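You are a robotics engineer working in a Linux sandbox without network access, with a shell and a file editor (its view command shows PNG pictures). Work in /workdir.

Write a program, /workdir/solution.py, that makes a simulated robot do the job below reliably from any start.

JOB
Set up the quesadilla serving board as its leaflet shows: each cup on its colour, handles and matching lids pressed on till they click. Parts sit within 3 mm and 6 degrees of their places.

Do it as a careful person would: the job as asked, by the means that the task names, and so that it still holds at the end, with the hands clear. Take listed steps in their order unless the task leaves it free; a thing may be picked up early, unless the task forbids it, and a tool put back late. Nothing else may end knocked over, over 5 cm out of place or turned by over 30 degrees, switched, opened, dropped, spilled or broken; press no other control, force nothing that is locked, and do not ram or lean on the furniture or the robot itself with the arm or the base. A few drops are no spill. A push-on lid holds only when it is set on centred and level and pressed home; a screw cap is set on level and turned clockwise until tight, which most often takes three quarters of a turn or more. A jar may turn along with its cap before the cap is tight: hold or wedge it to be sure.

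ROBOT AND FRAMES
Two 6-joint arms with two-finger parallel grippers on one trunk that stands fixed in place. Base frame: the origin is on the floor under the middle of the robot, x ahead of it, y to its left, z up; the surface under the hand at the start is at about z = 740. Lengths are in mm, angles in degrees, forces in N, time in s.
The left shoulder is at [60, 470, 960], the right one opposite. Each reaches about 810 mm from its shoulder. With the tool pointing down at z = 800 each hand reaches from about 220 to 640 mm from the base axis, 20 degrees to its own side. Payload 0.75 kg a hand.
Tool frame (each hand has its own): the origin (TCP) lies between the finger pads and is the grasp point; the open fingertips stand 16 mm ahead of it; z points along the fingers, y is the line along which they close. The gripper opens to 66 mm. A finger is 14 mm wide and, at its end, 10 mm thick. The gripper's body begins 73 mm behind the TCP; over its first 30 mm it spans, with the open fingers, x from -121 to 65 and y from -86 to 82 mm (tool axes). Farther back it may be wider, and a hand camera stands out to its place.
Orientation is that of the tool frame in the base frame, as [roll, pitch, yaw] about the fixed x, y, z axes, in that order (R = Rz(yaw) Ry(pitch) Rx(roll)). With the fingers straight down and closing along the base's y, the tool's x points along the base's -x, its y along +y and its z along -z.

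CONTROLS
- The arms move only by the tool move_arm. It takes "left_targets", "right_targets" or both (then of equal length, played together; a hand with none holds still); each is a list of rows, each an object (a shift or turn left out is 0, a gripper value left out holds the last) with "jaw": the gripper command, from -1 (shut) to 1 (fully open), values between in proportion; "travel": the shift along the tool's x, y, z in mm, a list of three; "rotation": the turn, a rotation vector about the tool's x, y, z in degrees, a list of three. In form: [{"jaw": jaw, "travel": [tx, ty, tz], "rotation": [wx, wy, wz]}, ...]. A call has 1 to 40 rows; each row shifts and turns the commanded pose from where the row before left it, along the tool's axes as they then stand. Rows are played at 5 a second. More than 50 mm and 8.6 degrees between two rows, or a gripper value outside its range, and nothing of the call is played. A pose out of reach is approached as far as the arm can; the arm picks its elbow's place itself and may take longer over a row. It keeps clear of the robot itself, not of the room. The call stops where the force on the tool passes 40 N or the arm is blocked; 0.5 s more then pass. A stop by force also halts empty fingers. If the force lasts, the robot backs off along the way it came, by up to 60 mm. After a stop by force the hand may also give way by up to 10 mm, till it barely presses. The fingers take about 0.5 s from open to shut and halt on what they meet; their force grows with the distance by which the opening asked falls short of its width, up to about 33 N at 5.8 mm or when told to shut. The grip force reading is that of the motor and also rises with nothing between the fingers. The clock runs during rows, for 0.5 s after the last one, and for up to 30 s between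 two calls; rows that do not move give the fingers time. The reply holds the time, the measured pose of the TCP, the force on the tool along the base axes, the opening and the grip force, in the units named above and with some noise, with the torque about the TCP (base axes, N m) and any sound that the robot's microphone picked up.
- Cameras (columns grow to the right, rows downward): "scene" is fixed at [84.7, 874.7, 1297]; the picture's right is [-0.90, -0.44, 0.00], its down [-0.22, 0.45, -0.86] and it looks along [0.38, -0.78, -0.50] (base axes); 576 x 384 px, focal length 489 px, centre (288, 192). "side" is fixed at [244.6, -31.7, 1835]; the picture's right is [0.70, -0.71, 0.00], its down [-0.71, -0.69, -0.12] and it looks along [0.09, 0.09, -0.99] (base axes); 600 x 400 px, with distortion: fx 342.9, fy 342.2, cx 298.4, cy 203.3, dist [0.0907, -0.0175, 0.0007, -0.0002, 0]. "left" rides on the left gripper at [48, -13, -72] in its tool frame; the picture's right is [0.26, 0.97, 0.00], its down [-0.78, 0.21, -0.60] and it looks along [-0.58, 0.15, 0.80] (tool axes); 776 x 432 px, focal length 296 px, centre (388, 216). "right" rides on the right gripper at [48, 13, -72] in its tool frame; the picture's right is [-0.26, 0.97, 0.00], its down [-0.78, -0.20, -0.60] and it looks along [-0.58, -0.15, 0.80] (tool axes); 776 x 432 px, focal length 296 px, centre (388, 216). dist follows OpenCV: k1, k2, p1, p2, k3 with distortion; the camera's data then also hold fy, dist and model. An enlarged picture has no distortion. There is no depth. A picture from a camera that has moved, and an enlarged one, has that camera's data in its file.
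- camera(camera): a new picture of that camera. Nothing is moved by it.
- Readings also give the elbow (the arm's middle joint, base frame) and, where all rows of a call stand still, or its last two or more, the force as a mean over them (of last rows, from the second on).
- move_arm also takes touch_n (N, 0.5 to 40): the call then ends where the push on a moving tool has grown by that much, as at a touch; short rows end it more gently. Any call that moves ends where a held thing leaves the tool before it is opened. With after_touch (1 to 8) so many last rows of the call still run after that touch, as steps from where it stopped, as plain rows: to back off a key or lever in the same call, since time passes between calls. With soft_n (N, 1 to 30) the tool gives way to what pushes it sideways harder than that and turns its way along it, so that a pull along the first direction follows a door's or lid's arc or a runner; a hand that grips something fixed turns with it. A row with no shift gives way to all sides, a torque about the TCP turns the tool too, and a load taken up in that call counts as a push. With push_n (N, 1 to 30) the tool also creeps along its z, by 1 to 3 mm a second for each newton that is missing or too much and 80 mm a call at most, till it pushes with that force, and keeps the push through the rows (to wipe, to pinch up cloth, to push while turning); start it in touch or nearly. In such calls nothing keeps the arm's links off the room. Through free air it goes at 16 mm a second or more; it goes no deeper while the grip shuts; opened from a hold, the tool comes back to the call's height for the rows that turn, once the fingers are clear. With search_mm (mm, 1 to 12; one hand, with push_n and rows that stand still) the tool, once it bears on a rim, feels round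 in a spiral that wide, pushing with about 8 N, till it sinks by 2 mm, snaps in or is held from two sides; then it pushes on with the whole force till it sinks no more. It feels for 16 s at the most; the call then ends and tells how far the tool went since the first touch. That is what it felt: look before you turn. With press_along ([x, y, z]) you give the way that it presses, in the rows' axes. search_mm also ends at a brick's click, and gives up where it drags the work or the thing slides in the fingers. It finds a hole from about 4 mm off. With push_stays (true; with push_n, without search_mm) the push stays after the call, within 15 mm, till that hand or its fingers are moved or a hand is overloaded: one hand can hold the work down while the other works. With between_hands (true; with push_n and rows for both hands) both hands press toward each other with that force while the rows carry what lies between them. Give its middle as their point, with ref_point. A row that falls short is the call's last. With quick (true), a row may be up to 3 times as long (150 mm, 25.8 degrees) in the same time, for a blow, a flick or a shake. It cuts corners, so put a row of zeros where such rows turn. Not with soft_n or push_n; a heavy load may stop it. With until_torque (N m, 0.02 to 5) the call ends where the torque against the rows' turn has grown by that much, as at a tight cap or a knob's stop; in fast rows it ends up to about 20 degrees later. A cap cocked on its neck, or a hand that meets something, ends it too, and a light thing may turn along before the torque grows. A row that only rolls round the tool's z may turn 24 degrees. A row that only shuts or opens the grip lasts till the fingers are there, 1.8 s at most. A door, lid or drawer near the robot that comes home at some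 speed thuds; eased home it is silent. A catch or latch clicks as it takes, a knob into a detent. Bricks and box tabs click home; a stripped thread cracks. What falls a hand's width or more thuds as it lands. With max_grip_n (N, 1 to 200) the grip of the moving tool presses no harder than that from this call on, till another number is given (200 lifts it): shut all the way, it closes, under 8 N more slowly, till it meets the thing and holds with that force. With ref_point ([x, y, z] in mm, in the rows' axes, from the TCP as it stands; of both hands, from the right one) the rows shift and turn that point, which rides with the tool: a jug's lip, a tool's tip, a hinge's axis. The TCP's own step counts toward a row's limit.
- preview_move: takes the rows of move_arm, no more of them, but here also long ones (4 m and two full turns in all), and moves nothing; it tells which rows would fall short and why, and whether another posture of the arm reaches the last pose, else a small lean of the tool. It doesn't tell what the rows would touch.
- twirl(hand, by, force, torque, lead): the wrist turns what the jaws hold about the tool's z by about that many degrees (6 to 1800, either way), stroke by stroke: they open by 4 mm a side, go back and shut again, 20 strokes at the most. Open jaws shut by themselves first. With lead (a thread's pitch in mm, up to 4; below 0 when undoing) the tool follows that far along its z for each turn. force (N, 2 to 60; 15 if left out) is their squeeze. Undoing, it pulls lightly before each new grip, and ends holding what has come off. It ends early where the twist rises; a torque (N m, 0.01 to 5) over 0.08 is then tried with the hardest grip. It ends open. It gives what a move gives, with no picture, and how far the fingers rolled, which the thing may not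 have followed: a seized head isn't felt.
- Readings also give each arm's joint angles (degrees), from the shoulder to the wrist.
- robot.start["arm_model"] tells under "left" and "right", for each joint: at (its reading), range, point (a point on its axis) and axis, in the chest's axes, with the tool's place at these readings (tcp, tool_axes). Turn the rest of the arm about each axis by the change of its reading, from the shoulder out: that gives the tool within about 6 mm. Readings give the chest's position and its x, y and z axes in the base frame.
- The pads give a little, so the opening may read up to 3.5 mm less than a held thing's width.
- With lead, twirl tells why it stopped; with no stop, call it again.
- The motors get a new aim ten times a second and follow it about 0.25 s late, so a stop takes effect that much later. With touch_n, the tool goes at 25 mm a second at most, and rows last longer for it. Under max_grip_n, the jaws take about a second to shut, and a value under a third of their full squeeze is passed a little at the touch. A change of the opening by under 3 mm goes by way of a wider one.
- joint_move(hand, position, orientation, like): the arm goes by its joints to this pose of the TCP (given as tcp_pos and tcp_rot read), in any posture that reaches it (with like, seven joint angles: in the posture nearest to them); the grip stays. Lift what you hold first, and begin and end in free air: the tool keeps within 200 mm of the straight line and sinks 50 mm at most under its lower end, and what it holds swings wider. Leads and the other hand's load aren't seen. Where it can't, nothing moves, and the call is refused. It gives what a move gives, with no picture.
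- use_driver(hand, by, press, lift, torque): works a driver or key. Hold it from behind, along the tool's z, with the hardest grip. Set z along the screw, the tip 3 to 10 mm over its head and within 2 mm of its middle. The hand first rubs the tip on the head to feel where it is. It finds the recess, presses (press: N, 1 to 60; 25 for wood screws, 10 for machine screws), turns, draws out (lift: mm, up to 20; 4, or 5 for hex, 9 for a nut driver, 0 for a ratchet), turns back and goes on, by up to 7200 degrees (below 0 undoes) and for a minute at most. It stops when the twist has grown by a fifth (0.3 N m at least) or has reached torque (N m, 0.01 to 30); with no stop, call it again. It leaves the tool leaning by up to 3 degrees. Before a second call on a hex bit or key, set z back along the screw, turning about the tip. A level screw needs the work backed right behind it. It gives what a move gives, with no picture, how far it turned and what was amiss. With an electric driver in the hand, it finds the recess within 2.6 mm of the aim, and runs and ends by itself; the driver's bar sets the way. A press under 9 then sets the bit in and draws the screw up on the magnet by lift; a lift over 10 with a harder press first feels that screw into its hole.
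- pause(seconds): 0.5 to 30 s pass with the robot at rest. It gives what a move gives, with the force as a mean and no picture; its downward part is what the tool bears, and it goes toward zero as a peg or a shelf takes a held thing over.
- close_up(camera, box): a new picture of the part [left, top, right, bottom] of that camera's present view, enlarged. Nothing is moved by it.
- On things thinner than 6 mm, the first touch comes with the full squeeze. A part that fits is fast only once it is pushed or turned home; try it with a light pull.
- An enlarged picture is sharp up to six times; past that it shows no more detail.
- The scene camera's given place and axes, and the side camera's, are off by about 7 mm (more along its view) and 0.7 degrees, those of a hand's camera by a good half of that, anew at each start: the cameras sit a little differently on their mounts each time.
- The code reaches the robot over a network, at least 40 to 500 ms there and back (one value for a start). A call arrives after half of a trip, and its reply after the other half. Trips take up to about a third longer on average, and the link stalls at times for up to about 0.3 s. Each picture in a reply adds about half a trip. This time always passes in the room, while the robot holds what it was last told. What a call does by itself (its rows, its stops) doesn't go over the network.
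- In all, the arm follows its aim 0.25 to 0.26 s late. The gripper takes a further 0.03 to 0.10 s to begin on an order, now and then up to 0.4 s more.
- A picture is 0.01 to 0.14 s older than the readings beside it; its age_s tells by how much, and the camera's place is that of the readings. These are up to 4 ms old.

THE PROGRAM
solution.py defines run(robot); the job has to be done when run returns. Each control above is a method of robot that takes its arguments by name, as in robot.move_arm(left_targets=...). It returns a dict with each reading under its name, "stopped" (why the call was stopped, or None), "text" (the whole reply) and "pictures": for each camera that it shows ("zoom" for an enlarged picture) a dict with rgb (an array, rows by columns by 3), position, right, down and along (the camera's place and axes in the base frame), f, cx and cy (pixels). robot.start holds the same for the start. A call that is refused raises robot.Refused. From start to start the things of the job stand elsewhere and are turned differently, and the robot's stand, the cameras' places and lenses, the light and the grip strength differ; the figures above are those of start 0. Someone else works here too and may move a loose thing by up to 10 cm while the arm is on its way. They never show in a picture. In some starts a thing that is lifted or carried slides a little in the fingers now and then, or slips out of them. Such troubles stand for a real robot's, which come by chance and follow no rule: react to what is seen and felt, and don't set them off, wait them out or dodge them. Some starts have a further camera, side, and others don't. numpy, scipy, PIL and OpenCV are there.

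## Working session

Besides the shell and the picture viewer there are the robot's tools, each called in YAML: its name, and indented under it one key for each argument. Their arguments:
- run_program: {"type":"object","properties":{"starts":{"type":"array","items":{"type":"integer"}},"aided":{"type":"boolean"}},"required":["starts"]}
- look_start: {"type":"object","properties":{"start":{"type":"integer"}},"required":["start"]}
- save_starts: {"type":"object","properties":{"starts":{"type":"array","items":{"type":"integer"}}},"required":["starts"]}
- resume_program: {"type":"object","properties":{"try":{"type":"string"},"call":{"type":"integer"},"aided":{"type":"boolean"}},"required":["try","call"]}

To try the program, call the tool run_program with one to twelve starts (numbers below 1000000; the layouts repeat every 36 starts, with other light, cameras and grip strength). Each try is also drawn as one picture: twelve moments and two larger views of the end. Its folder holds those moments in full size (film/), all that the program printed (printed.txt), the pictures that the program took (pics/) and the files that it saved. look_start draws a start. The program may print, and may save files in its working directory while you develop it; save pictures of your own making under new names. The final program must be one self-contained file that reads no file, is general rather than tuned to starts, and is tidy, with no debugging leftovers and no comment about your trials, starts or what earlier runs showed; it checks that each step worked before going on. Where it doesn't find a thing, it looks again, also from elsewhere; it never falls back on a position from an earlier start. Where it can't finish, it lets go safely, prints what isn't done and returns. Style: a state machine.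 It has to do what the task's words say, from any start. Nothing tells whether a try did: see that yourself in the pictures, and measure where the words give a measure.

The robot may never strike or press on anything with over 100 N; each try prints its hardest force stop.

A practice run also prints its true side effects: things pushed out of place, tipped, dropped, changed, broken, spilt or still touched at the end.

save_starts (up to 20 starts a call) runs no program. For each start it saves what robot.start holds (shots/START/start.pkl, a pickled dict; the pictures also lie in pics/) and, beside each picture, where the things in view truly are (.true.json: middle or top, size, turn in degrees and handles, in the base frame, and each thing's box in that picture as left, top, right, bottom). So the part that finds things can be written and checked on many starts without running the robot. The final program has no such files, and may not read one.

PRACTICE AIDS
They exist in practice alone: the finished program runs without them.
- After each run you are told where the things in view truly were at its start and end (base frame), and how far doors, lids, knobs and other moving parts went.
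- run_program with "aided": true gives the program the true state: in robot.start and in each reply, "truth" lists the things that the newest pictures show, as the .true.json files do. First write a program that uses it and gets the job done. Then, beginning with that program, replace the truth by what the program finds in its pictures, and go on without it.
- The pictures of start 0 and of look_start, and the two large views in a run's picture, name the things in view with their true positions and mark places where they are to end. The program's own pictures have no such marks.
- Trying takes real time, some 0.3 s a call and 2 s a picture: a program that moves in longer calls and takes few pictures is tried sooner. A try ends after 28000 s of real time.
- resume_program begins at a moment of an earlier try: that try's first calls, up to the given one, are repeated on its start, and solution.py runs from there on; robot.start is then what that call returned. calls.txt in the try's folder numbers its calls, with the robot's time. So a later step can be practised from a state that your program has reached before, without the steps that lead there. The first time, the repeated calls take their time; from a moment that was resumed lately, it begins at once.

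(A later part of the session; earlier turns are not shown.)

```bash
cd /workdir/dev; cat p5_plan.py p6_world.py
```

```text
# ---------------------------------------------------------------- planning grips

LEEWAYS = ((0.0, 0.0), (3.0, 0.0), (3.0, 2.5))


class Room:
    """The things as obstacles for the hand. The fingers may nudge a part aside by the give,
    and the joints may use up the slack of the margin that is kept from their limits."""

    def __init__(self, things, give, slack):
        self.give, self.slack = give, slack
        self.cloud = np.vstack([apply(thing.T, thing.kind.shape.skin) for thing in things])
        self.slabs = [(thing.kind.shape.solids[0], inv(thing.T)) for thing in things if thing.kind in (BOARD, RACK)]

    def gap(self, solids, points, corners, give=0.0):
        gaps = [solid.depth(points).min(initial=99.0) + give for solid in solids] + [corners[:, 2].min() - TABLE_Z]
        return min(gaps + [slab_.depth(apply(back, corners)).min() for slab_, back in self.slabs])

    def crowding(self, T, opening):
        """A cost for how near the fingers and the hand's body come to things."""
        points = apply(inv(T), self.cloud[np.linalg.norm(self.cloud - T[:3, 3], axis=1) < 190])
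        mirrored = np.c_[points[:, 0], np.abs(points[:, 1]) - opening / 2, points[:, 2]]
        finger = self.gap(FINGER, mirrored[np.abs(points[:, 0]) < 45], apply(T, fingers(round(opening)).corners), self.give)
        corners = apply(T, np.vstack([solid.corners for solid in HAND_BODY]))
        body = self.gap(HAND_BODY, points[points[:, 2] < -45], corners)
        if finger < 0.5 or body < 3:
            return np.inf
        at_leaflet = (corners[:, 0] - 0.3 * (corners[:, 2] - TABLE_Z)).max() - 700
        return (6 * ramp(finger, 6, 0) ** 2 + 6 * ramp(body, 16, 2) ** 2 + 8 * ramp(at_leaflet, 0, 50) ** 2
                + 3 * ramp(corners[:, 2].min(), 785, 755))


Grip = collections.namedtuple("Grip", "cost pose opening")
Carry = collections.namedtuple("Carry", "cost hand lean grip held")
NO_GRIP, NO_CARRY = Grip(np.inf, None, None), Carry(np.inf, None, None, None, None)
PADS = shift(*FINGERTIP - (0, 0, 7))
# How a part that lies on the table is gripped: at what point of its z, along which line (y, turned so), and its width there.
RESCUES = {"handle": (32, turn(0, 90), 12), "divider": (23, turn(0, 90), 46), "cup": (22, np.eye(4), 51),
           "lid": (7, np.eye(4), 54), "spoon": (18, turn(2, 90), 7), "quesadilla": (26, turn(0, 90), 53)}


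def grip_on(kind, lean, twist=0.0):
    """A way to grip a part, with the tool's pose in the part's frame. The tool leans about the line along
    which the jaws close. If it is also twisted about the upright, the closing jaws turn the part that much."""
    G = flat(0, 0, kind.grip_z, twist) @ turn(1, -lean) @ pose(DOWN) @ inv(PADS)
    return Grip(2.0 * bool(twist) + (twist / 18) ** 2, G, kind.width + kind.spare + 0.6 * abs(twist))


def grips_on(kind, lean, twists):
    """The ways to take a part. A quesadilla that stands between others leaves room for a narrow opening only."""
    grips = [grip_on(kind, lean, twist) for twist in twists]
    return grips + [Grip(1.0, grips[0].pose, letting_go(kind, None).opening)] * (kind is QUESADILLA)


def clamped(held, G):
    """A part's pose in the hand for a grip G. From the planned grip it can only slide in the plane of the pads."""
    return inv(nudge(held, offset(held, G) * (1, 0, 1, 0, 1, 0)))


def letting_go(kind, held):
    return Grip(0.0, held, kind.width + kind.spare * {"cup": 1.0, "spoon": 1.0, "quesadilla": 0.45}.get(kind.name, 0.6))


def looking(hand, kind, T, near):
    """Where the tool halts to look at what it is to grip at pose T. From far it sees both ends of a quesadilla."""
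    up, back, aside = (14, 18, 0) if near else (20, 50, 30 * (kind is QUESADILLA))
    return drawn_in(hand, shift(z=up) @ T @ shift(x=aside, z=-back))


def strain(hand, T, slack=0.0):
    """A cost for how near to its limits the arm comes at a pose and while lifting from it."""
    if not (can_reach(hand, T, slack) and can_reach(hand, shift(z=45) @ T, slack)
            and within_limits(inverse(hand, drawn_in(hand, shift(z=105) @ T)), 3.0 + slack)):
        return np.inf
    q = inverse(hand, T)
    return (3 * ramp(norm(wrist(hand, T)), 540, REACH) ** 2 + 2 * ramp(q[1], -19, -13) ** 2
            + (q[3] / 110) ** 4 + ramp(q[4], 40, 12) + (q[5] / 150) ** 4)


def stance(room, hand, kind, T, grips, leaving):
    """The cheapest of the grips on a part that is at a pose; the part's symmetry adds more of them.
    The jaws are to close nearly level, and the fingers to point down."""
    options = [Grip(cost, turn(2, yaw) @ G, opening) for cost, G, opening in grips for yaw in kind.turns]
    options = [Grip(cost + (P[2, 1] / 0.4) ** 2 + strain(hand, P, room.slack), G, opening)
               for cost, G, opening in options for P in [T @ G] if P[2, 2] < -0.45 and abs(P[2, 1]) < 0.8]
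    best = NO_GRIP
    for cost, G, opening in sorted(options, key=lambda option: option.cost):
        if cost >= best.cost:
            break
        cost += room.crowding(shift(z=-1.0 * leaving) @ T @ G, opening)
        if cost < best.cost and not leaving:
            cost += 0.5 * sum(room.crowding(looking(hand, kind, T @ G, near), WIDE_OPEN) for near in (True, False))
        if cost < best.cost:
            best = Grip(cost, G, opening)
    return best


def plan_carry(room, source, seat, twists=(0,), limit=np.inf):
    """The cheapest way for one hand to take a part from a pose to a seat. Ways that were tried before cost more."""
    best, kind = NO_CARRY, seat.kind
    for lean, hand in itertools.product(kind.leans, HANDS):
        cost = (lean / 25) ** 2 + sum(1.5 for way in seat.attempts[1:] if way.hand == hand and abs(way.lean - lean) < 12)
        held = grip_on(kind, lean).pose
        if cost < min(best.cost, limit):
            cost += stance(room, hand, kind, seat.T, [letting_go(kind, held)], True).cost
        if cost < min(best.cost, limit):
            grip = stance(room, hand, kind, source, grips_on(kind, lean, twists), False)
            if cost + grip.cost < min(best.cost, limit):
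                held = min((turn(2, yaw) @ held for yaw in kind.turns), key=lambda G: norm(offset(G, grip.pose)[3:]))
                best = Carry(cost + grip.cost, hand, lean, grip, held)
    return best


def plan_rescue(room, part):
    """The cheapest way to pick up a fallen part at all. It has no lean, since that grip can't set the part down."""
    height, across, width = RESCUES[part.kind.name]
    frames = [shift(z=height) @ across @ turn(1, lean) @ turn(2, flip) for lean in range(0, 360, 15) for flip in (0, 180)]
    grips = [Grip(3 - depth / 2 + 2 * (1 - (part.T @ F)[2, 2] ** 2), F @ shift(z=depth) @ shift(*-FINGERTIP),
                  min(width + 20, WIDE_OPEN)) for F in frames for depth in (6, 4, 1.5)]
    best = NO_CARRY
    for hand in HANDS:
        grip = stance(room, hand, part.kind, part.T, grips, False)
        if grip.cost < best.cost:
            best = Carry(grip.cost, hand, None, grip, grip.pose)
    return best


def plan_passing(giver, part):
    """Where a hand is to hold out a part, and a grip in which the other hand can take it and set it down."""
    kind, taker, place = part.kind, OTHER[giver.hand], shift(400, 0, 950)
    hand = Kind("hand", Shape(fingers(round(giver.opening)).solids + HAND_BODY))
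    room = Room([Thing(hand, place @ inv(part.local))], -4.0, 0.0)
    asides = ((0, 0),) if kind.round or kind is SPOON else ((22, -7 * (kind is QUESADILLA)), (-22, -7 * (kind is QUESADILLA)))
    opening = min(kind.width + 22, WIDE_OPEN)
    grips = [turn(2, yaw) @ shift(x=x, z=z) @ grip_on(kind, lean).pose
             for x, z in asides for lean in kind.leans if abs(lean) <= 40 for yaw in kind.turns]

    def closeness(G):
        bodies = norm(apply(G, (0, 0, -110)) - apply(inv(part.local), (0, 0, -110)))
        return room.crowding(place @ G, opening) + room.crowding(place @ G @ shift(z=-35), WIDE_OPEN) - bodies / 15

    def awkwardness(T, G):
        tools = {giver.hand: T @ inv(part.local), taker: T @ G}
        return sum(strain(hand, P) + 3 * ramp(P[2, 2], -0.6, 0.3) ** 2 + 3 * ramp(P[1, 2] * SIDE[hand], -0.5, 0.2) ** 2
                   for hand, P in tools.items())

    poses = [place @ pose(R) for R in Rotation.from_quat(np.random.default_rng(0).normal(size=(1200, 4))).as_matrix()]
    options = [(closeness(G), G) for G in grips]
    options = [(cost + awkwardness(T, G), T, G) for cost, G in sorted(options, key=lambda option: option[0])[:4] for T in poses]
    cost, T, G = min(options, key=lambda option: option[0])
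    return T, Grip(cost, G, opening)


def twists_of(world, part):
    """How far a part can be turned where it stands."""
    if part.carrier or part.fallen or part.kind.round:
        return (0,)
    return [0] + [twist for twist in (12, -12, 24, -24, 36, -36, 48, -48) if world.is_free(part, part.T @ turn(2, twist))]


def plan_move(world, parts, goal, stops, leeway):
    """Which of the parts to take, how, and where to: to the goal, or first to a stop from which it can be passed on."""
    best, cost, detour = (None, None, None), np.inf, 3 if goal.kind is SPOON else 5
    rooms = {part: Room(world.things(part), *leeway) for part in parts}
    for part in parts:
        carry = plan_carry(rooms[part], part.T, goal, twists_of(world, part), cost)
        if carry.cost < cost:
            best, cost = (part, carry, goal), carry.cost
    for part in (part for part in parts if part.carrier is not world.board or cost == np.inf):
        for stop in stops if cost > detour + 4 else ():
            onward = plan_carry(rooms[part], stop.T, goal, limit=cost - detour)
            if onward.hand:
                carry = plan_carry(rooms[part], part.T, stop, twists_of(world, part), cost - detour - onward.cost)
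                if carry.hand:
                    best, cost = (part, carry, stop), carry.cost + onward.cost + detour
    return best


# ---------------------------------------------------------------- what is known of the table

FOUND = 0.45
# How far each sort of part may be off after it has been put down: shifts and turns along its own axes.
PLAY = {"handle": (0.8, 0.8, 0.5, 0, 0, 1), "divider": (0.8, 0.8, 1.5, 0, 0, 1.5), "cup": (2.5, 2.5, 3, 7, 7, 0),
        "lid": (1.5, 1.5, 0.5, 0, 0, 0), "spoon": (0.5, 0.5, 0.5, 2, 2, 6), "quesadilla": (3, 3, 0.5, 1, 0, 2.5)}


def upright(T, z):
    return flat(T[0, 3], T[1, 3], z, yaw_of(T))


class World:
    """The board, the rack and the parts, as far as they have been found."""

    def __init__(self):
        self.board, self.rack = Thing(BOARD), Thing(RACK)
        self.parts = [Thing(kind, local, self.rack) for kind, local in RACK_SEATS]
        self.parts += [Thing(kind) for step in LEAFLET_STEPS for kind, _ in step if kind.colour]
        self.board_yaw, self.mistaken = 0.0, []
        self.plan = self.bare = None

    def things(self, *left_out):
        return [thing for thing in [self.board, self.rack] + self.parts if thing.located and thing not in left_out]

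    def missing(self):
        return [thing for thing in [self.board, self.rack] + self.parts if thing.local is None]

    def riders(self, thing):
        return [part for part in self.parts if part.carrier is thing]

    def shape(self, thing):
        """A thing's shape, together with all that stands in it."""
        return Group([(thing.kind.whole if thing.fallen else thing.kind.shape, np.eye(4))] + [(part.kind.shape, part.local) for part in self.riders(thing)])

    def blockers(self, thing, T):
        return [(other.kind.shape, other.T) for other in self.things(thing, *self.riders(thing)) if apart(other.T, T) < 260]

    def fit(self, views, thing, T, sigma):
        """Fits a thing. A quesadilla's outline hardly shows against the table, so its filling counts as much."""
        blockers = self.blockers(thing, T)
        fit = track(views, self.shape(thing), T, sigma, blockers)
        yellow = stripe(views, fit.T, blockers) if thing.kind is QUESADILLA else []
        if len(yellow) > 5:
            fit.support = (fit.support + np.mean(yellow)) / 2
        return fit

    def fit_standing(self, views, thing, T, shifted, turned):
        """Fits a thing that stands on the table, allowing for what the calibration leaves."""
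        vague = thing.kind is QUESADILLA
        T = upright(T, BOARD_Z if thing is self.board else TABLE_Z + 2 * vague)
        own = np.diag([shifted * (1 + 0.8 * vague), shifted, 0.8 * vague, 0, 0, 0 if thing.kind.round else turned])
        spread = np.hstack([own, about(views[-1].tool, T, [0, 0, 1.0, 0.2, 0.2, 0])])
        return self.fit(views, thing, T, spread[:, spread.any(0)])

    def fit_fallen(self, views, part, T, shifted, turned):
        sigma = [shifted] * 3 + [turned, turned, 0 if part.kind.round else turned]
        spread = about(T @ shift(*part.kind.shape.middle), T, sigma)
        fit = self.fit(views, part, T, spread[:, spread.any(0)])
        fit.T = shift(z=max(0.0, TABLE_Z - apply(fit.T, part.kind.shape.corners)[:, 2].min())) @ fit.T
        return fit

    def candidates(self, views, plan, thing):
        if thing is self.board:
            outline = BOARD.shape.marks[BOARD.shape.marks[:, 12] == 0.5]
            yaws = self.board_yaw + np.arange(-45, 46, 3)
            return [(1.0, T) for view in views for _, T in sweep_board(view, plan, yaws, outline)]
        wanted = sum(other.kind is thing.kind for other in [self.rack] + self.parts)
        return sweep_colour(views, plan, thing.kind, 4 * wanted + 5) if thing.kind.colour else []

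    def spot(self, views, plan, thing):
        """The likeliest poses of a thing in the views, each with its merit, best first."""
        found = []
        for score, T in self.candidates(views, plan, thing):
            near = best_views(views, self.shape(thing), T, 2) if score > 0.15 and self.is_free(thing, T) else []
            fits = [self.fit_standing([view], thing, T, 5, 5) for view in near]
            fits = [fit for fit in fits if fit.seen > 15]
            if fits:
                agreed = len(fits) == 2 and apart(fits[0].T, fits[1].T) < 8
                merit = np.mean([fit.support * min(1.0, 0.4 + fit.share) for fit in fits])
                merit *= min(1.0, 0.5 + score) * (1.0 if agreed else 0.8)
                doubted = any(kind is thing.kind and apart(place, T) < 25 for kind, place in self.mistaken)
                found.append((merit - 0.15 * doubted, fits[0].T))
        return sorted(found, key=lambda item: -item[0])

    def reseat(self, views, part):
        """Looks for a part in the seats where it was last, or was about to be; tells whether it is in one."""
        for seat in part.haunts:
            if seat.located and self.is_free(part, seat.T, seat.carrier):
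                fit = self.fit(views, part, seat.T, 1.5 * np.array(PLAY[part.kind.name]))
                if fit.seen > 20 and fit.support > FOUND + 0.05:
                    part.put(fit.T, seat.carrier)
                    return True
        return False

    def find(self, views, plan, enough):
        """Looks for all missing things in the views. Returns places that are worth a closer look."""
        hints, spotted = [], {}
        for thing in self.missing():
            if self.reseat(views, thing) or thing.dropped and self.find_fallen(views, plan, thing):
                continue
            if thing.kind not in spotted:
                spotted[thing.kind] = self.spot(views, plan, thing)
            free = [(merit, T) for merit, T in spotted[thing.kind] if self.is_free(thing, T)]
            if free and free[0][0] > enough * (0.7 if thing is self.board else 1):
                thing.put(free[0][1])
            else:
                hints += [T[:3, 3] for merit, T in free[:2] if merit > 0.28]
        return hints

    def relief(self, plan, part):
        """The height of all else over each cell."""
        heights = np.full(plan.x.shape, TABLE_Z, np.float32)
        pieces = [apply(thing.T, solid.corners) for thing in self.things(part) for solid in thing.kind.shape.solids]
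        for corners in sorted(pieces, key=lambda corners: corners[:, 2].max()):
            plan.cover(heights, corners, corners[:, 2].max())
        return cv2.erode(heights, np.ones((2, 2)))

    def spot_fallen(self, views, plan, part):
        """The likeliest poses of a part that may lie in any way and on anything, each with its merit, best first."""
        known = [(other.kind.shape, other.T) for other in self.things(self.board, self.rack, part)]
        colour = "dough" if part.kind in (QUESADILLA, DIVIDER, SPOON) else part.kind.colour
        images = [np.where(view.free, colours(view)[colour] * (0.7 + 0.3 * view.uncovered(known)), 0.2).astype(np.float32)
                  for view in views]
        relief, heights, fills = self.relief(plan, part), np.arange(TABLE_Z + 8, TABLE_Z + 100, 8), []
        for z in heights:
            laid = [np.where(free, image, 0.3) for image, free in (plan.lay(*pair, z) for pair in zip(views, images))]
            fills.append(cv2.GaussianBlur(np.sort(laid, 0)[:3].mean(0) * (relief < z), (0, 0), 7 / plan.cell))
        found, rng = [], np.random.default_rng(0)
        for fill, T, z in plan.summits(fills, heights, 6, 25):
            if fill > 0.3:
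                score, T = tumble(views, images, part.kind.shape, np.r_[T, z], functools.partial(plan.sample, relief), rng)
                fit = self.fit_fallen(views, part, T, 3, 6)
                if score > 0.3 and self.is_free(part, fit.T):
                    found.append(((score + 2 * fit.support) / 3, fit.T))
        return sorted(found, key=lambda item: -item[0])

    def find_fallen(self, views, plan, part):
        """Looks for a part that was dropped; tells whether it is found. It counts as fallen unless it stands on the table."""
        part.fallen = True
        merit, T = (self.spot_fallen(views, plan, part) + [(0.0, None)])[0]
        part.fallen = merit > FOUND and (lean_of(T) > 8 or T[2, 3] > TABLE_Z + 6)
        if merit > FOUND:
            part.put(T if part.fallen else upright(T, T[2, 3]))
        return merit > FOUND

    def survey(self, views):
        """Finds the things, and notes where nothing else is on the table. Returns places that are worth a closer look."""
        middle = self.board.T[1, 3]
        self.plan = Plan(220, 780, middle - 540, middle + 440, 3.0)
        hints = self.find(views, self.plan, 0.52)
        self.bare = np.uint8(cv2.GaussianBlur(mosaic(views, self.plan, "bare", TABLE_Z), (0, 0), 1.0) > 0.6)
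        for thing in self.things():
            if thing.kind is not QUESADILLA:
                self.plan.cover(self.bare, thing.corners, 1, 25)
        return hints

    def clearings(self, kind):
        """Poses in which a part can stand on the table, clear of all else."""
        bare = self.bare.copy()
        bare[[0, -1]] = bare[:, [0, -1]] = 0
        for thing in self.things():
            self.plan.cover(bare, thing.corners, 0)
        room = cv2.distanceTransform(bare, cv2.DIST_L2, 5) * self.plan.cell
        outlying = np.hypot(self.plan.x - 400, 0.5 * self.plan.y) / 100
        score = np.where(room > kind.shape.corners[:, 0].max() + 14, np.minimum(room, 70) / 30 - outlying, -np.inf)
        return [T @ turn(2, yaw) for merit, T in self.plan.peaks([score], [0], TABLE_Z, 12, 70) if merit > -np.inf
                for yaw in ((0,) if kind.round else (0, 45, 90, 135))]

    def is_free(self, thing, T, *left_out):
        """Whether a thing at this pose would keep clear of the known ones."""
        corners = thing.kind.shape.corners
        core = apply(T, np.vstack([scale * corners + (1 - scale) * corners.mean(0) for scale in (0.2, 0.6)]))
        return not any(solid.depth(apply(inv(other.T), core)).min() < 0
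                       for other in self.things(thing, *self.riders(thing), *left_out) for solid in other.kind.shape.solids)
```

```bash
cd /workdir/dev; cat p4_arm.py; (OMP_NUM_THREADS=1 timeout 900 python mock.py 3 > /tmp/mock3.txt 2>&1 &)
```

```text
# ---------------------------------------------------------------- moving an arm

LIMITS = np.array([[-100, -110, 18.5, -150, 12, -170], [100, -13, 160, 150, 120, 170]], float)
WIDE_OPEN = 66.0
CLEAR_Z = 848.0


class Trouble(Exception):
    """A step did not go as it should."""


def within_limits(q, slack=0.0):
    return bool((q > LIMITS[0] - slack).all() and (q < LIMITS[1] + slack).all())


def can_reach(hand, T, slack=0.0):
    return norm(wrist(hand, T)) < REACH + slack and within_limits(inverse(hand, T), slack)


def drawn_in(hand, T, spare=0.0):
    """The pose, drawn level toward the shoulder as far as is needed to reach it."""
    w = wrist(hand, T)
    room = np.sqrt(max((REACH - spare) ** 2 - w[2] ** 2, 1.0))
    return shift(*(w[:2] * min(0.0, room / norm(w[:2]) - 1))) @ T


def heading(hand, point):
    way = np.asarray(point, float) - SHOULDER[hand]
    return np.arctan2(way[1], way[0]) / RAD


def parked(hand):
    point = (340, 500 * SIDE[hand], 1030)
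    return flat(*point, heading(hand, point)) @ pose(DOWN)


def peering(hand, point, distance, yaw=0.0, lean=0.0):
    """A pose from which the hand's camera sees a point, clear of the fingers. The line of sight is turned
    by yaw from the arm's heading and leans by lean, and also outward as far as the arm needs."""
    sight = turn(2, yaw) @ turn(1, -lean) @ pose(DOWN) @ shift(z=-distance) @ turn(1, 14) @ shift(*-nominal_mount(hand)[:3, 3])
    for outward in range(0, 60, 3):
        T = flat(*point, heading(hand, point)) @ turn(1, -outward) @ sight
        if can_reach(hand, T):
            return T
    return None


def line(A, B, step, twist=0.0):
    """Poses from after A up to B. The twist is the part of the turn that is made about the upright."""
    rest = rotvec(inv(A) @ turn(2, -twist) @ B)
    count = int(max(1, np.ceil(max(norm(B[:3, 3] - A[:3, 3]) / step, (abs(twist) + norm(rest)) / (0.2 * step)))))
    return [pose(turn(2, twist * t)[:3, :3] @ A[:3, :3] @ rot(rest * t), A[:3, 3] + t * (B[:3, 3] - A[:3, 3]))
            for t in np.arange(1, count + 1) / count]


def swing(hand, A, B, step):
    """A way from A to B that keeps a held part upright, or else one on which all joints turn evenly."""
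    qa, qb = inverse(hand, A), inverse(hand, B)
    near = (qb[0] - qa[0]) - (qb[5] - qa[5])
    D = B[:3, :3] @ A[:3, :3].T
    twist = np.arctan2(D[1, 0] - D[0, 1], D[0, 0] + D[1, 1]) / RAD
    twist += 360 * round((near - twist) / 360)
    way = [drawn_in(hand, T, -4.0) for T in line(A, B, step, twist)]
    joints = np.array([qa] + [inverse(hand, T) for T in way])
    if within_limits(joints, 3.5) and np.abs(np.diff(joints, axis=0)).max() < 30:
        return way
    return [forward(hand, q) for q in np.linspace(qa, qb, len(way) + 2)[1:]]


class Arm:
    """One arm. Poses given to it are true ones. Its joints stick, so each is commanded ahead of where it
    is to come to rest, by a lead that depends on the way it moves; a trim takes up the rest."""

    LEADS = np.array([[-0.15, 0.0, -0.7, -0.15, -0.25, -0.2], [0.15, -0.35, -0.05, 0.2, 0.25, 0.2]])
    SLACK = np.array([[0.08, 0.5, 0.25, 0.15, 0.15, 0.15], [0.08, 0.12, 0.25, 0.15, 0.15, 0.15]])
    EASY = np.array([0, -0.9, -0.5, 0, 0, 0])
    located = True

    def __init__(self, robot, hand):
        self.robot, self.hand, self.calibration = robot, hand, Calibration(hand)
        self.rising, self.lifting_lead = np.ones(6, bool), -2.3
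        self.bias, self.load, self.span, self.sounds = np.zeros(3), None, 0.0, []
        self.take(robot.start)
        self.lose_command()

    def take(self, reply):
        self.reply, self.opening = reply, reply[self.hand + "_opening"]
        turned = Rotation.from_euler("xyz", reply[self.hand + "_tcp_rot"], degrees=True).as_matrix()
        self.reading = pose(turned, reply[self.hand + "_tcp_pos"] + self.bias)
        self.hear(reply)

    def hear(self, reply):
        heard = " ".join(re.findall("^heard.*", reply["text"], re.MULTILINE))
        self.sounds += [(sound, self.reading) for sound in re.findall("snap|click|pop", heard)]

    def clicked(self):
        """Whether the last sound was that of something going home."""
        return bool(self.sounds) and self.sounds[-1][0] != "pop"

    def lose_command(self, lag=0.0):
        """A push or a stop of either arm sets the commanded pose anew, to about the measured one."""
        self.command = forward(self.hand, inverse(self.hand, self.reading) + lag)
        self.trim, self.anchored = np.zeros(3), False

    @property
    def tool(self):
        return self.calibration.true(self.reading)

    T = tool

    def look(self):
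        reply = self.robot.camera(camera=self.hand)
        self.picture = reply["pictures"][self.hand]
        self.hear(reply)
        view = self.calibration.view(self.picture, fingers(round(self.opening)))
        self.bias = self.bias + np.clip(0.2 * (view.reading - self.reading)[:3, 3], -0.05, 0.05)
        self.reading = view.reading
        return view

    def play(self, rows, **options):
        """Plays rows; returns why they were cut short, if they were."""
        for first in range(0, len(rows), 40):
            self.take(self.robot.move_arm(**{self.hand + "_targets": rows[first:first + 40]}, **options))
            stopped = self.reply["stopped"] or ("out of reach" if "out of reach" in self.reply["text"] else None)
            if stopped or "push_n" in options or "touch_n" in options:
                self.lose_command(self.EASY * bool(self.reply["stopped"]))
                return stopped
        return None

    def rows_to(self, command):
        rows = []
        for T in line(self.command, command, 42.0):
            step, self.command = offset(self.command, T), T
            rows.append({"travel": step[:3].tolist(), "rotation": step[3:].tolist()})
        return rows

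    def follow(self, poses, rest=1, jaws=None, learn=True, **options):
        """Moves through the poses, one in each row."""
        q, rows = inverse(self.hand, self.reading), []
        first = q[1]
        for T in poses:
            aim = self.calibration.reading(T)
            target = inverse(self.hand, aim)
            self.rising = target - q > np.where(self.rising, -self.SLACK[0], self.SLACK[1])
            q = np.where((target > q) == self.rising, target, q)
            lead = np.where(self.rising, self.LEADS[1], self.LEADS[0])
            lever = norm(wrist(self.hand, aim)[:2]) / 500
            lead[1] += 0.0 if self.rising[1] else self.lifting_lead * lever
            rows += self.rows_to(shift(*self.trim) @ forward(self.hand, target + lead))
        if jaws is not None:
            rows[0]["jaw"] = jaw_value(jaws)
        stopped = self.play(rows + [{}] * rest, **options)
        if stopped or norm((aim - self.reading)[:3, 3]) > 35:
            raise Trouble(f"the {self.hand} arm did not get there: {stopped or 'it is held back'}")
        reached = inverse(self.hand, self.reading)
        if learn and not self.rising[1]:
            self.lifting_lead += 0.4 * np.clip(target[1] - reached[1], -1, 1) * (reached[1] < first - 0.5)
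            learn, reached[1] = reached[1] > first - 2, target[1]
        if learn:
            self.trim = np.clip(self.trim + 0.6 * (aim - forward(self.hand, reached))[:3, 3], -12, 12)

    def move(self, T, step, **options):
        self.follow(line(self.tool, T, step), **options)

    def settle(self, T, within):
        """Comes down to a pose, and corrects itself till it is that near to it, without rising again."""
        sunk = 0.0
        for _ in range(6):
            self.move(shift(z=sunk) @ T, 2.5)
            too_high = (self.tool - T)[2, 3]
            if apart(self.tool, T) < within and too_high < within + 0.7 or abs(too_high) > 4.5 or self.clicked():
                break
            self.trim[2] += 0.4 * max(0.0, sunk - too_high)
            sunk = min(sunk, too_high)

    def lift(self, height):
        """Goes straight up, gently at first."""
        A = self.tool
        self.move(shift(z=8) @ A, 3, learn=False)
        self.trim[:2] += 0.7 * np.clip((A - self.tool)[:2, 3], -5, 5)
        self.follow(line(shift(z=8) @ A, shift(z=18) @ A, 5) + line(shift(z=18) @ A, shift(z=height) @ A, 10), learn=self.anchored)

    def press(self, force, **options):
        """Pushes straight down; tells whether a click was heard."""
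        if not self.rising[1]:
            self.play(self.easing())
        down = -UP @ self.tool[:3, :3]
        if not self.play([{}] * (3 if options else 8), push_n=force, press_along=down.tolist(), **options) and force > 5:
            self.play([{"travel": (1.5 * down).tolist()}] * 5, touch_n=0.5)
        return self.clicked()

    def holds(self):
        return max(self.span - 6, 1.5) < self.opening < self.span + 2.5

    def clasp(self, span, force):
        """Shuts the jaws; tells whether they have met something of that width."""
        self.span = span
        self.set_jaws(0, max_grip_n=force)
        if not self.holds():
            self.play([{}] * 5)
        return self.holds()

    def travel(self, T, jaws=None):
        """Goes to a pose, over all that stands on the table."""
        points = np.vstack([FINGER_WEDGE] + [solid.corners for solid in HAND_BODY]
                           + ([apply(self.load.local, self.load.kind.shape.corners)] if self.load else []))

        def raised(P):
            return drawn_in(self.hand, shift(z=max(0.0, CLEAR_Z - apply(P, points)[:, 2].min())) @ P, -4.0)

        A, step = self.tool, 30.0 if self.load else 40.0
        up, over = raised(A), raised(T)
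        if not self.anchored:
            self.follow(line(A, up, step), learn=False)
            self.anchor()
            A = up = self.tool
        across = [raised(P) for P in swing(self.hand, up, over, step)]
        self.follow(line(A, up, step) + across + [over] + line(over, T, 0.7 * step), rest=2, jaws=jaws)

    def anchor(self):
        """Makes the commanded pose known again."""
        self.command = drawn_in(self.hand, self.command, 3.0)
        angles = Rotation.from_matrix(self.command[:3, :3]).as_euler("xyz", degrees=True)
        self.take(self.robot.joint_move(hand=self.hand, position=self.command[:3, 3].tolist(), orientation=angles.tolist(),
                                        like=list(self.reply[self.hand + "_joint angles"])))
        self.trim, self.anchored = np.zeros(3), True

    def easing(self):
        """Rows that take the strain off the joints, so that the hand doesn't spring."""
        self.rising[1] = True
        return self.rows_to(forward(self.hand, inverse(self.hand, self.reading) + self.EASY))

    def set_jaws(self, opening, **options):
        """A stop by force halts the jaws too, and then they are told again."""
        for _ in range(3):
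            if not self.play(self.easing() + [{"jaw": jaw_value(opening)}, {}], **options):
                break


def jaw_value(opening):
    return float(np.clip(2 * opening / WIDE_OPEN - 1, -1, 1))
```

```bash
cd /workdir/dev; sed -n 283,340p p7_job.py; cat fl.py; cat devlog.py
```

```text
        others = [seat for seat in self.stops(goal) + [self.origin] if seat.located and moved(seat.kind.shape, seat.T, self.seat.T) > 1]
        seats = [self.seat] + others if self.misses < MISSES else others + [self.seat]
        for seat in seats if found and goal.tries < TRIES else [self.origin]:
            grip = self.delivery(seat)
            if grip is not NO_GRIP and goal.tries < 2 * TRIES:
                if seat is not self.seat:
                    goal.tries, self.misses = goal.tries + 1, 0
                self.seat, self.aim = seat, grip.pose @ self.arm.load.local
                return State.SHOW if seat.kind is QUESADILLA and not self.shows else State.ALIGN
        return State.SET_ASIDE

    # ---- taking a part

    def approach(self):
        """Goes over the part, and makes sure of its pose from far and from near."""
        part, arm, grip = self.part, self.use(self.carry.hand), self.carry.grip.pose
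        planned, views = part.T, []
        arm.travel(looking(arm.hand, part.kind, part.T @ grip, False), WIDE_OPEN)
        for near in (False, True):
            if near:
                arm.move(looking(arm.hand, part.kind, part.T @ grip, True), 14, rest=2)
            views = views * (part.kind is QUESADILLA or part.fallen) + [arm.look()]
            self.refit(part.carrier or part, views, *((1.5, 1.2) if near else (5, 4)))
            if part.carrier is self.world.board:
                fit = self.world.fit(views, part, part.T, [2, 2, 0, 0, 0, 0 if part.kind.round else 2])
                part.put(fit.T, part.carrier)
            if apart(part.T, planned) > 12:
                return State.CHOOSE
        return State.GRASP

    def grasp(self):
        arm, part, grip = self.arm, self.part, self.carry.grip
        kind, T = part.kind, part.T @ grip.pose
        self.seat.attempts.append(self.carry)
        up = UP - T[2, 1] * T[:3, 1]
        arm.move(shift(*12 * up) @ T @ shift(z=-8), 4, jaws=grip.opening, rest=2)
        if grip.opening < kind.width + 8:
            arm.settle(shift(*10 * up) @ T @ shift(z=-7), 0.8)
        arm.move(shift(*5 * up) @ T, 4)
        if (arm.tool - T)[2, 3] < 9.5:
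            arm.settle(T, 1.8)
        if (arm.tool - T)[2, 3] < -3:
            arm.move(T, 2, learn=False)
        if norm((arm.tool - T)[:3, 3]) > 5:
            raise Trouble(f"the hand does not get to the {kind.title}")
        if not arm.clasp(RESCUES[kind.name][2] if self.carry.lean is None else kind.width, kind.squeeze):
            self.lose(part)
            raise Trouble(f"the fingers missed the {kind.title}")
        slid, fallen = offset(grip.pose, inv(part.T) @ arm.tool), part.fallen
        sunk = part.carrier.kind.height - part.local[2, 3] if part.carrier else 0.0
        self.origin, self.lay = Seat(kind, None if fallen else part.local, part.carrier, sunk * (sunk > 3)), part.T
        self.shows, self.misses, part.fallen, part.dropped = 0, 0, False, False
        arm.load, part.carrier, part.local = part, arm, clamped(self.carry.held, nudge(self.carry.held, slid))
        if part in self.loosened and apart(part.T, self.goal.T) < 5:
            arm.move(shift(z=5) @ arm.tool, 2.5, learn=False)
            if arm.press(20) or not arm.sounds:
                self.seat, self.aim = self.goal, inv(self.goal.T) @ self.origin.T
                return State.RELEASE
import pickle,rec,sol as S,snaps,numpy as np,cv2
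def load(n):
    D=pickle.load(open('/tmp/fds/'+n,'rb')); V=[]
    for x,p in zip(D['xs'],D['pics']):
        C=S.Calibration(x['hand']); C.values,C.mount=x['cal']; pic=rec.unpack(p)['pictures'][x['hand']]
        v=C.view(pic,S.fingers(round(x['op']))); v.rgb=pic['rgb']; V.append(v)
    W,allt=snaps.Run.world(None,D['xs'][-1])
    return D['truth'],V,W,allt
def crop(v,p,half=75,size=200,im=None):
    c=v.project(np.array(p,float)); r=half*v.f/S.norm(v.eye-p); M=np.array([[size/2/r,0,size/2-c[0]*size/2/r],[0,size/2/r,size/2-c[1]*size/2/r]])
    return cv2.warpAffine(v.rgb[...,::-1].copy() if im is None else im,M,(size,size),flags=cv2.INTER_CUBIC),M
"dev only: logging hooks, applied to the solution's globals"
import numpy as np, cv2, os, dbg, types, time, builtins, pickle
np.set_printoptions(suppress=True,precision=1,linewidth=220,floatmode='fixed')
def hook(g,robot,pics=True):
    S=types.SimpleNamespace(**g); Arm,World,Job=g['Arm'],g['World'],g['Job']
    os.makedirs('dbg',exist_ok=True); log=open('log.txt','w'); st={'quiet':0}
    def say(*a): print(robot.n,*a,file=log,flush=True)
    def pr(*a): say('!!',*a); builtins.print(robot.n,*a)
    g['say']=say; g['print']=pr
    follow=Arm.follow
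    def f(s,poses,*a,**k):
        try: return follow(s,poses,*a,**k)
        finally:
            T=s.tool; W=poses[-1]
            say('move',s.hand[0],len(poses),W[:3,3],'err',T[:3,3]-W[:3,3],'%.1f'%S.norm(S.rotvec(T@S.inv(W))),'Fz',s.reply[s.hand+'_contact_force'][2],'op',s.opening,sound(s.reply))
    Arm.follow=f
    def sound(r):
        t=[l for l in r['text'].split('\n') if not l.startswith(('left_','right_','time_s','chest')) and l.strip() and 'joints allow' not in l]
        return ' | '.join(t).replace('; the commanded pose is now the measured one','').replace('tool went since the first touch','went').replace('it sank and bears again, or is held from two sides','sank')[:300]
    play=Arm.play
    def p(s,rows,**k):
        r=play(s,rows,**k)
        if k: say('play',' '.join('%s=%s'%(a,b) for a,b in k.items() if a!='press_along'),s.tool[:3,3],'op',s.opening,'grip',s.reply[s.hand+'_grip_force'],'F',np.array(s.reply[s.hand+'_contact_force']),sound(s.reply))
        return r
    Arm.play=p
    fit=World.fit; cnt=[0]
    def w(s,views,thing,T,sigma,*a,**k):
        r=fit(s,views,thing,T,sigma,*a,**k)
        if st['quiet']: return r
        cnt[0]+=1
        say('fit',cnt[0],thing.kind.title,'sup %.2f seen %.0f share %.2f'%(r.support,r.seen,r.share),'d',S.offset(T,r.T),'at',r.T[:3,3])
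        if pics:
            im=np.hstack([dbg.draw(S,v,[(s.shape(thing),r.T,s.blockers(thing,r.T))]+([(S.fingers(round(thing.carrier.opening),True),views[0].tool)] if v is not views[0] and isinstance(thing.carrier,Arm) else [])) for v in views[:2]]); cv2.putText(im,'%d #%d %s %.2f'%(robot.n,cnt[0],thing.kind.title,r.support),(5,425),0,.6,(0,255,0),2)
            cv2.imwrite('dbg/%03d.jpg'%cnt[0],im)
        return r
    World.fit=w
    track=g['track']
    def tr(views,shape,T,sigma,*a,**k):
        r=track(views,shape,T,sigma,*a,**k)
        if len(shape.corners)==len(S.fingers(10,True).corners): say('fingers sup %.2f seen %.0f'%(r.support,r.seen),S.offset(T,r.T))
        return r
    g['track']=tr
    spot=World.spot
    def sp(s,views,plan,thing,*a):
        st['quiet']+=1
        try: r=spot(s,views,plan,thing,*a)
        finally: st['quiet']-=1
        say('spot',thing.kind.title,' '.join('%.2f(%d,%d,%d)'%(m,T[0,3],T[1,3],S.yaw_of(T)) for m,T in r[:7])); return r
    World.spot=sp
    look=Arm.look; snaps=open('snaps.pkl','wb')
    def lk(s):
        v=look(s); J=st.get('job')
        if J:
            W=J.world; allt=[W.board,W.rack]+W.parts
            pickle.dump(dict(n=robot.n,hand=s.hand,frame=v.frame,tool=v.tool,op=s.opening,state=st['state'],part=allt.index(J.part) if J.part else -1,truth=getattr(robot,'truth',None),cal=(s.calibration.values,s.calibration.mount),
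              things=[(t.kind.title,t.T.copy() if t.located else None,'table' if t.carrier is None else 'hand' if isinstance(t.carrier,Arm) else t.carrier.kind.name) for t in allt]),snaps); snaps.flush()
        return v
    Arm.look=lk
    known={}
    def true_offset(seat):
        T=getattr(robot,'truth',None); T=T['things'] if isinstance(T,dict) else T or []
        for t in T:
            if t['name']=='serving board': known['B']=S.flat(*t['centre'][:2],764,t['yaw'])
        if 'B' not in known or not seat.located: return ''
        B=known['B']; B=B if abs((S.yaw_of(B)-S.yaw_of(seat.carrier.T)+180)%360-180)<90 else B@S.turn(2,180)
        B=S.flat(*B[:3,3],S.yaw_of(B)); P=B@seat.local@S.shift(z=seat.kind.height/2)
        c=[t for t in T if seat.kind.name in t['name'] and S.norm(np.array(t['centre'])-P[:3,3])<25]
        return 'TRUE %s yaw %.0f tilt %s'%(S.apply(S.inv(P),c[0]['centre']),(c[0]['yaw']-S.yaw_of(B)+90)%180-90,c[0]['tilt']) if c else ''
    step=Job.step
    def stp(s,state):
        n=st['state']=state.name; st['job']=s
        if n=='APPROACH': say('=====',s.part.kind.title,'from',s.part.T[:3,3],'to',s.seat.local[:2,3],'' if s.seat is s.goal else 'RELAY',s.carry.hand,'cost %.1f lean %.0f open %.0f'%(s.carry.cost,180-S.lean_of(s.carry.held),s.carry.grip.opening))
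        elif n=='RELEASE': say('--',n,'height %.1f'%s.height(),'off',(s.arm.load.T-s.target())[:2,3])
        elif n!='CHOOSE': say('--',n)
        before=list(s.unchecked); was=s.arm.load and s.arm.load.local
        r=step(s,state)
        if n=='SHOW': say('shown',s.arm.load.kind.title,S.offset(was,s.arm.load.local))
        for part,seat in before if n=='CHECK' else ():
            if (part,seat) not in s.unchecked: say('checked',part.kind.title,min((S.offset(seat.local@S.turn(2,a),part.local) for a in (0,180)),key=lambda e:S.norm(e[3:]) if not part.kind.round else 0) if part.located else 'LOST','ok' if seat.part else 'NOT OK' if seat is s.goal else '-',true_offset(seat))
        return r
    Job.step=stp
    return say
```

```bash
cd /workdir/dev; cat p2_shapes.py; cat t24.py; ls /tmp/fds
```

```text
# ---------------------------------------------------------------- the things of the job

TABLE_Z, BOARD_Z = 740.0, 764.0
SLOTS = [-112.0 + 29 * k for k in range(5)]
WELL_U, HOLE_U, PEG_U, PEG_V = 54.0, 105.0, 143.0, 36.0
RACK_SLOTS, RACK_HOLES, RACK_HOLE_Y = (-60, -30, 0, 30, 60), (-50, 0, 50), -80
DISH_Z = 68.5
LANES = {"red": -63.0, "white": 0.0, "green": 63.0}
DARKER, YELLOWER = (-1, 0, 0), (0, 0, 1)
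TINT = {"red": (0, 1, 0), "white": (0.7, -0.5, -0.5), "green": (0, -1, 0)}


def rectangle(x0, x1, y0, y1, z=0.0):
    return [(x0, y0, z), (x1, y0, z), (x1, y1, z), (x0, y1, z)]


class BoardShape(Shape):
    """The board, with its origin in the middle of its top and x toward the wells."""

    def __init__(self):
        marks = [loop(rectangle(u - 3.6, u + 3.6, -25.6, 25.6), 3, DARKER, trim=1) for u in SLOTS]
        for colour, v in LANES.items():
            marks += [circle(WELL_U, v, -9.6, 14, 3, TINT[colour]), circle(WELL_U, v, 0, 24, 4, DARKER, 0.4),
                      circle(HOLE_U, v, 0, 4.8, 2, DARKER)]
        marks.append(loop(rectangle(-160, 160, -100, 100), 6, DARKER, 0.5, trim=2))
        super().__init__([Solid(box(-160, 160, -100, 100, -24, 0), drawn=False)], marks)

    def seen_marks(self, eye):
        place, inward = self.marks[:, :3], self.marks[:, 6:9]
        at_top = place + (eye - place) * (place[:, 2:] / (place[:, 2:] - eye[2]))
        sunk = (place[:, 2] < 0) & (np.linalg.norm((at_top - place - 14 * inward)[:, :2], axis=1) > 22.5)
        facing = ((eye - place) * inward).sum(1) < 0
        near_side = (self.marks[:, 12] == 0.5) & facing
        return self.marks[~(sunk | near_side)]


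def rack_shape():
    slots = [loop(rectangle(x - 3.6, x + 3.6, -25.6, 25.6, 18), 3, DARKER, 0.6, trim=1) for x in RACK_SLOTS]
    holes = [circle(x, RACK_HOLE_Y, 18, 4.8, 2, DARKER, 0.6) for x in RACK_HOLES]
    return Shape([Solid(box(-72.4, 72.4, -96.5, 48.7, 0, 18))], slots + holes, crease=0.7)


def cup_shape(colour, whole=False):
    wall, rim = lathe([(20.2, 0), (23.4, 18), (25.2, 31.8)]), lathe([(26, 31.8), (26, 32.7), (25.1, 33.6)])
    return Shape([Solid(wall, drawn=whole), Solid(rim)], [circle(0, 0, 33.6, 22.8, 2, weight=0.7)], TINT[colour], 0.8)


def lid_shape(colour):
    return Shape([Solid(lathe([(26.7, 5), (26.7, 8.1), (26, 8.8)])), Solid(lathe([(7.4, 8.8), (7.4, 21.6)], 16), 1.5),
                  Solid(lathe([(8.3, 21.6), (8.3, 23.5), (7.3, 24.5)], 16), 1.5)], contrast=TINT[colour], crease=0.3)


def rounded(x, z, radius, count=5):
    """A quarter circle that rounds the corner at (x, z)."""
    return [(x - radius + radius * np.cos(a), z - radius + radius * np.sin(a)) for a in np.linspace(0, np.pi / 2, count)]


def handle_shape():
    bar = np.vstack([box(-49.7 + 6.9 - y, 49.7 - 6.9 + y, -y, y, 32.3 - z, 32.3 + z) for y, z in rounded(6.9, 5.8, 3.5, 3)])
    posts = [Solid(lathe([(7.9, 0), (7.9, 26.5)], 16, x)) for x in (-PEG_V, PEG_V)]
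    return Shape([Solid(bar)] + posts, contrast=DARKER, crease=0)


def divider_shape():
    plate = [(side * x, z) for side in (1, -1) for x, z in rounded(41, 45.8, 8) + [(41, 12)]]
    return Shape([Solid(slab(plate, 5.8)), Solid(box(-25, 25, -2.9, 2.9, 0, 12))], crease=0.7)


def spoon_shape():
    dish = [np.insert(ring(k, 24)[:, :2] * (11.2, 16.1) + (0, DISH_Z), 1, y, axis=1)
            for k, y in ((1, -2.45), (0.945, -0.2), (0.66, 1.8), (0.35, 2.75))]
    return Shape([Solid(lathe([(3.9, 0), (3.9, 55.6)], 12), 2.5), Solid(np.vstack(dish), 1.2)], crease=0.1)


def quesadilla_shape():
    arc, inner = (ring(1, 32)[:17, :2] * size for size in ((52.3, 51.7), (51.6, 50.3)))
    seams = [np.r_[np.insert(a + t * (b - a), 1, side * 4.6), np.insert(unit(b - a), 1, 0), 0, -side, 0, YELLOWER, 1]
             for side in (1, -1) for a, b in zip(arc, arc[1:]) for t in (1 / 6, 3 / 6, 5 / 6)]
    layers = [Solid(slab(inner.clip((-99, 0.6)), 9.1), 0.7)] + [Solid(slab(arc, 2.8) + (0, y, 0)) for y in (-5.95, 5.95)]
    return Shape(layers, [np.array(seams)], [YELLOWER, (0, 0, 0), (0, 0, 0)], crease=0)


FINGER_WEDGE = np.array([(x, y, 16.0) for x in (8.2, -1.7) for y in (0.1, 1.95)]
                        + [(x, y, -36.4) for x in (18.65, -20.7) for y in (5.4, 25.0)])
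FINGER_ROOT = np.array([(x, y, z) for x, z, y0, y1 in ((18, -36, 5, 25), (-21, -36, 5, 25), (25, -46, 6, 30),
                                                       (28, -58, 6, 32), (25, -75, 6, 34), (-32, -60, 6, 32),
                                                       (-32, -75, 6, 34)) for y in (y0, y1)], float)
FINGERTIP = np.array([3.3, 0.0, 16.0])
FINGER = [Solid(box(-3.7, 10.3, 0, 10, -4, 16)), Solid(FINGER_WEDGE), Solid(FINGER_ROOT)]
HAND_BODY = [Solid(box(*sides), drawn=False) for sides in ((-122, -30, -28, 28, -140, -92), (-32, 32, -86, 86, -115, -73),
                                                           (30, 66, -32, 32, -105, -68), (-45, 45, -45, 45, -230, -110))]


@functools.lru_cache(maxsize=None)
def fingers(opening, drawn=False):
    return Shape([Solid((piece + (0, opening / 2, 0)) * (1, side, 1), 1.0, drawn and piece is FINGER_WEDGE)
                  for side in (1, -1) for piece in (FINGER_WEDGE, FINGER_ROOT)], contrast=DARKER, crease=0)


class Kind:
    """A sort of part. Its origin is the middle of its foot, and x is its long axis. It is gripped across y
    at grip_z, where it is so wide, with the jaws open by spare more; it enters its seat by depth."""

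    def __init__(self, name, shape, colour=None, width=0.0, grip_z=0.0, spare=0.0, squeeze=0.0, depth=0.0, round_=False):
        self.name, self.shape, self.colour, self.round = name, shape, colour, round_
        self.whole = cup_shape(colour, True) if name == "cup" else shape
        self.title, self.clicks = f"{colour} {name}" if round_ else name, name in ("handle", "lid")
        self.width, self.grip_z, self.spare, self.squeeze, self.depth = width, grip_z, spare, squeeze, depth
        self.height = shape.corners[:, 2].max()
        self.turns = range(0, 360, 15) if round_ else (0, 180)
        self.leans = sorted(range(0 if round_ or name == "spoon" else -56, 57, 8), key=abs)


BOARD = Kind("board", BoardShape())
RACK = Kind("rack", rack_shape(), "grey")
HANDLE = Kind("handle", handle_shape(), "black", 14, 33, 18, 200, 10)
DIVIDER = Kind("divider", divider_shape(), None, 6, 35, 12, 200, 12)
SPOON = Kind("spoon", spoon_shape(), None, 7, 46, 24, 22, 16)
QUESADILLA = Kind("quesadilla", quesadilla_shape(), "orange", 15, 44, 10, 15, 34)
CUPS = {c: Kind("cup", cup_shape(c), c, 52, 26, 14, 20, 9, True) for c in LANES}
LIDS = {c: Kind("lid", lid_shape(c), c, 16, 19, 18, 200, 5, True) for c in LANES}
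RACK_SEATS = [(DIVIDER, flat(x, 0, 6, 90)) for x in RACK_SLOTS] + [(SPOON, flat(x, RACK_HOLE_Y, 4)) for x in RACK_HOLES]
LEAFLET_STEPS = [
    [(HANDLE, flat(u, 0, 0, 90)) for u in (-PEG_U, PEG_U)],
    [(DIVIDER, flat(u, 0, -12, 90)) for u in SLOTS],
    [(CUPS[c], flat(WELL_U, v, -9)) for c, v in LANES.items()],
    [(LIDS[c], flat(WELL_U, v, 19.5)) for c, v in LANES.items()],
    [(SPOON, flat(HOLE_U, v, -16)) for v in LANES.values()],
    [(QUESADILLA, flat(u + 14.5, 0, 0, 90)) for u in SLOTS[:4]],
]


class Thing:
    """Something in the room. If it stands in a carrier (the board, the rack or a hand), it moves with that.
    While it is missing, its haunts are the seats that it may be in; if it was dropped, it may have fallen anyhow."""

    def __init__(self, kind, local=None, carrier=None):
        self.kind, self.local, self.carrier = kind, local, carrier
        self.haunts, self.dropped, self.fallen = [], False, False

    @property
    def located(self):
        return self.local is not None and (self.carrier is None or self.carrier.located)

    @property
    def T(self):
        return self.carrier.T @ self.local if self.carrier else self.local

    @property
    def corners(self):
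        return apply(self.T, self.kind.shape.corners)

    def put(self, T, carrier=None):
        self.carrier, self.local = carrier, inv(carrier.T) @ T if carrier else T


class Seat(Thing):
    """A place for a part, which it enters by depth. One that belongs to no step of the leaflet is a stop on the way."""

    def __init__(self, kind, local, carrier, depth=0.0, step=None):
        super().__init__(kind, local, carrier)
        self.depth, self.step = depth, step
        self.part, self.tries, self.searches, self.attempts = None, 0, 0, []
import fl,sys,os,time,numpy as np,cv2,sol as S,snaps,dbg,multiprocessing as mp
cv2.setNumThreads(1); np.set_printoptions(suppress=True,precision=0,linewidth=200)
N={'salsa cup':'red cup','sour cream cup':'white cup','guacamole cup':'green cup','toasted quesadilla':'quesadilla'}
def one(n):
    T,V,W,allt=fl.load(n); t=T[0]; p=np.array(t['centre']); k=snaps.KINDS[N[t['name']]]; part=next((x for x in W.missing() if x.kind is k),S.Thing(k))
    q=p+np.random.default_rng(1).uniform(-25,25,3); t0=time.time()
    part.fallen=True; F=W.spot_fallen(V,S.Plan(q[0]-130,q[0]+130,q[1]-130,q[1]+130,3.),part)
    def d(P): return S.apply(P,k.shape.middle)-p
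    print(n,k.title,'tilt',t['tilt'],'%.0fs'%(time.time()-t0),*['| %.2f %s %.0f'%(m,d(P),S.lean_of(P)) for m,P in F[:3]],flush=True)
    out=[]
    for v in (V[0],V[1],V[3]):
        im,M=fl.crop(v,p,size=150)
        if F:
            for u in v.project(S.apply(F[0][1],k.whole.outline(S.apply(S.inv(F[0][1]),v.eye))[::2,:3])): cv2.circle(im,tuple((M@np.r_[u,1]).astype(int).tolist()),0,(255,0,0),-1)
        out.append(im)
    return np.hstack(out)
if __name__=='__main__':
    ims=mp.Pool(2).map(one,sys.argv[1:] or sorted(os.listdir('/tmp/fds')),1); ims+=[ims[0]*0]*(-len(ims)%3)
    cv2.imwrite('/tmp/m.png',np.vstack([np.hstack(ims[i:i+3]) for i in range(0,len(ims),3)]))
44_279
44_336
44_371
44_601
44_734
45_271
45_418
45_645
45_717
46_837
46_871
46_905
48_349
48_381
48_436
49_1074
49_1128
49_316
49_370
49_402
50_339
50_448
50_586
50_618
50_659
50_700
50_763
52_293
52_325
```

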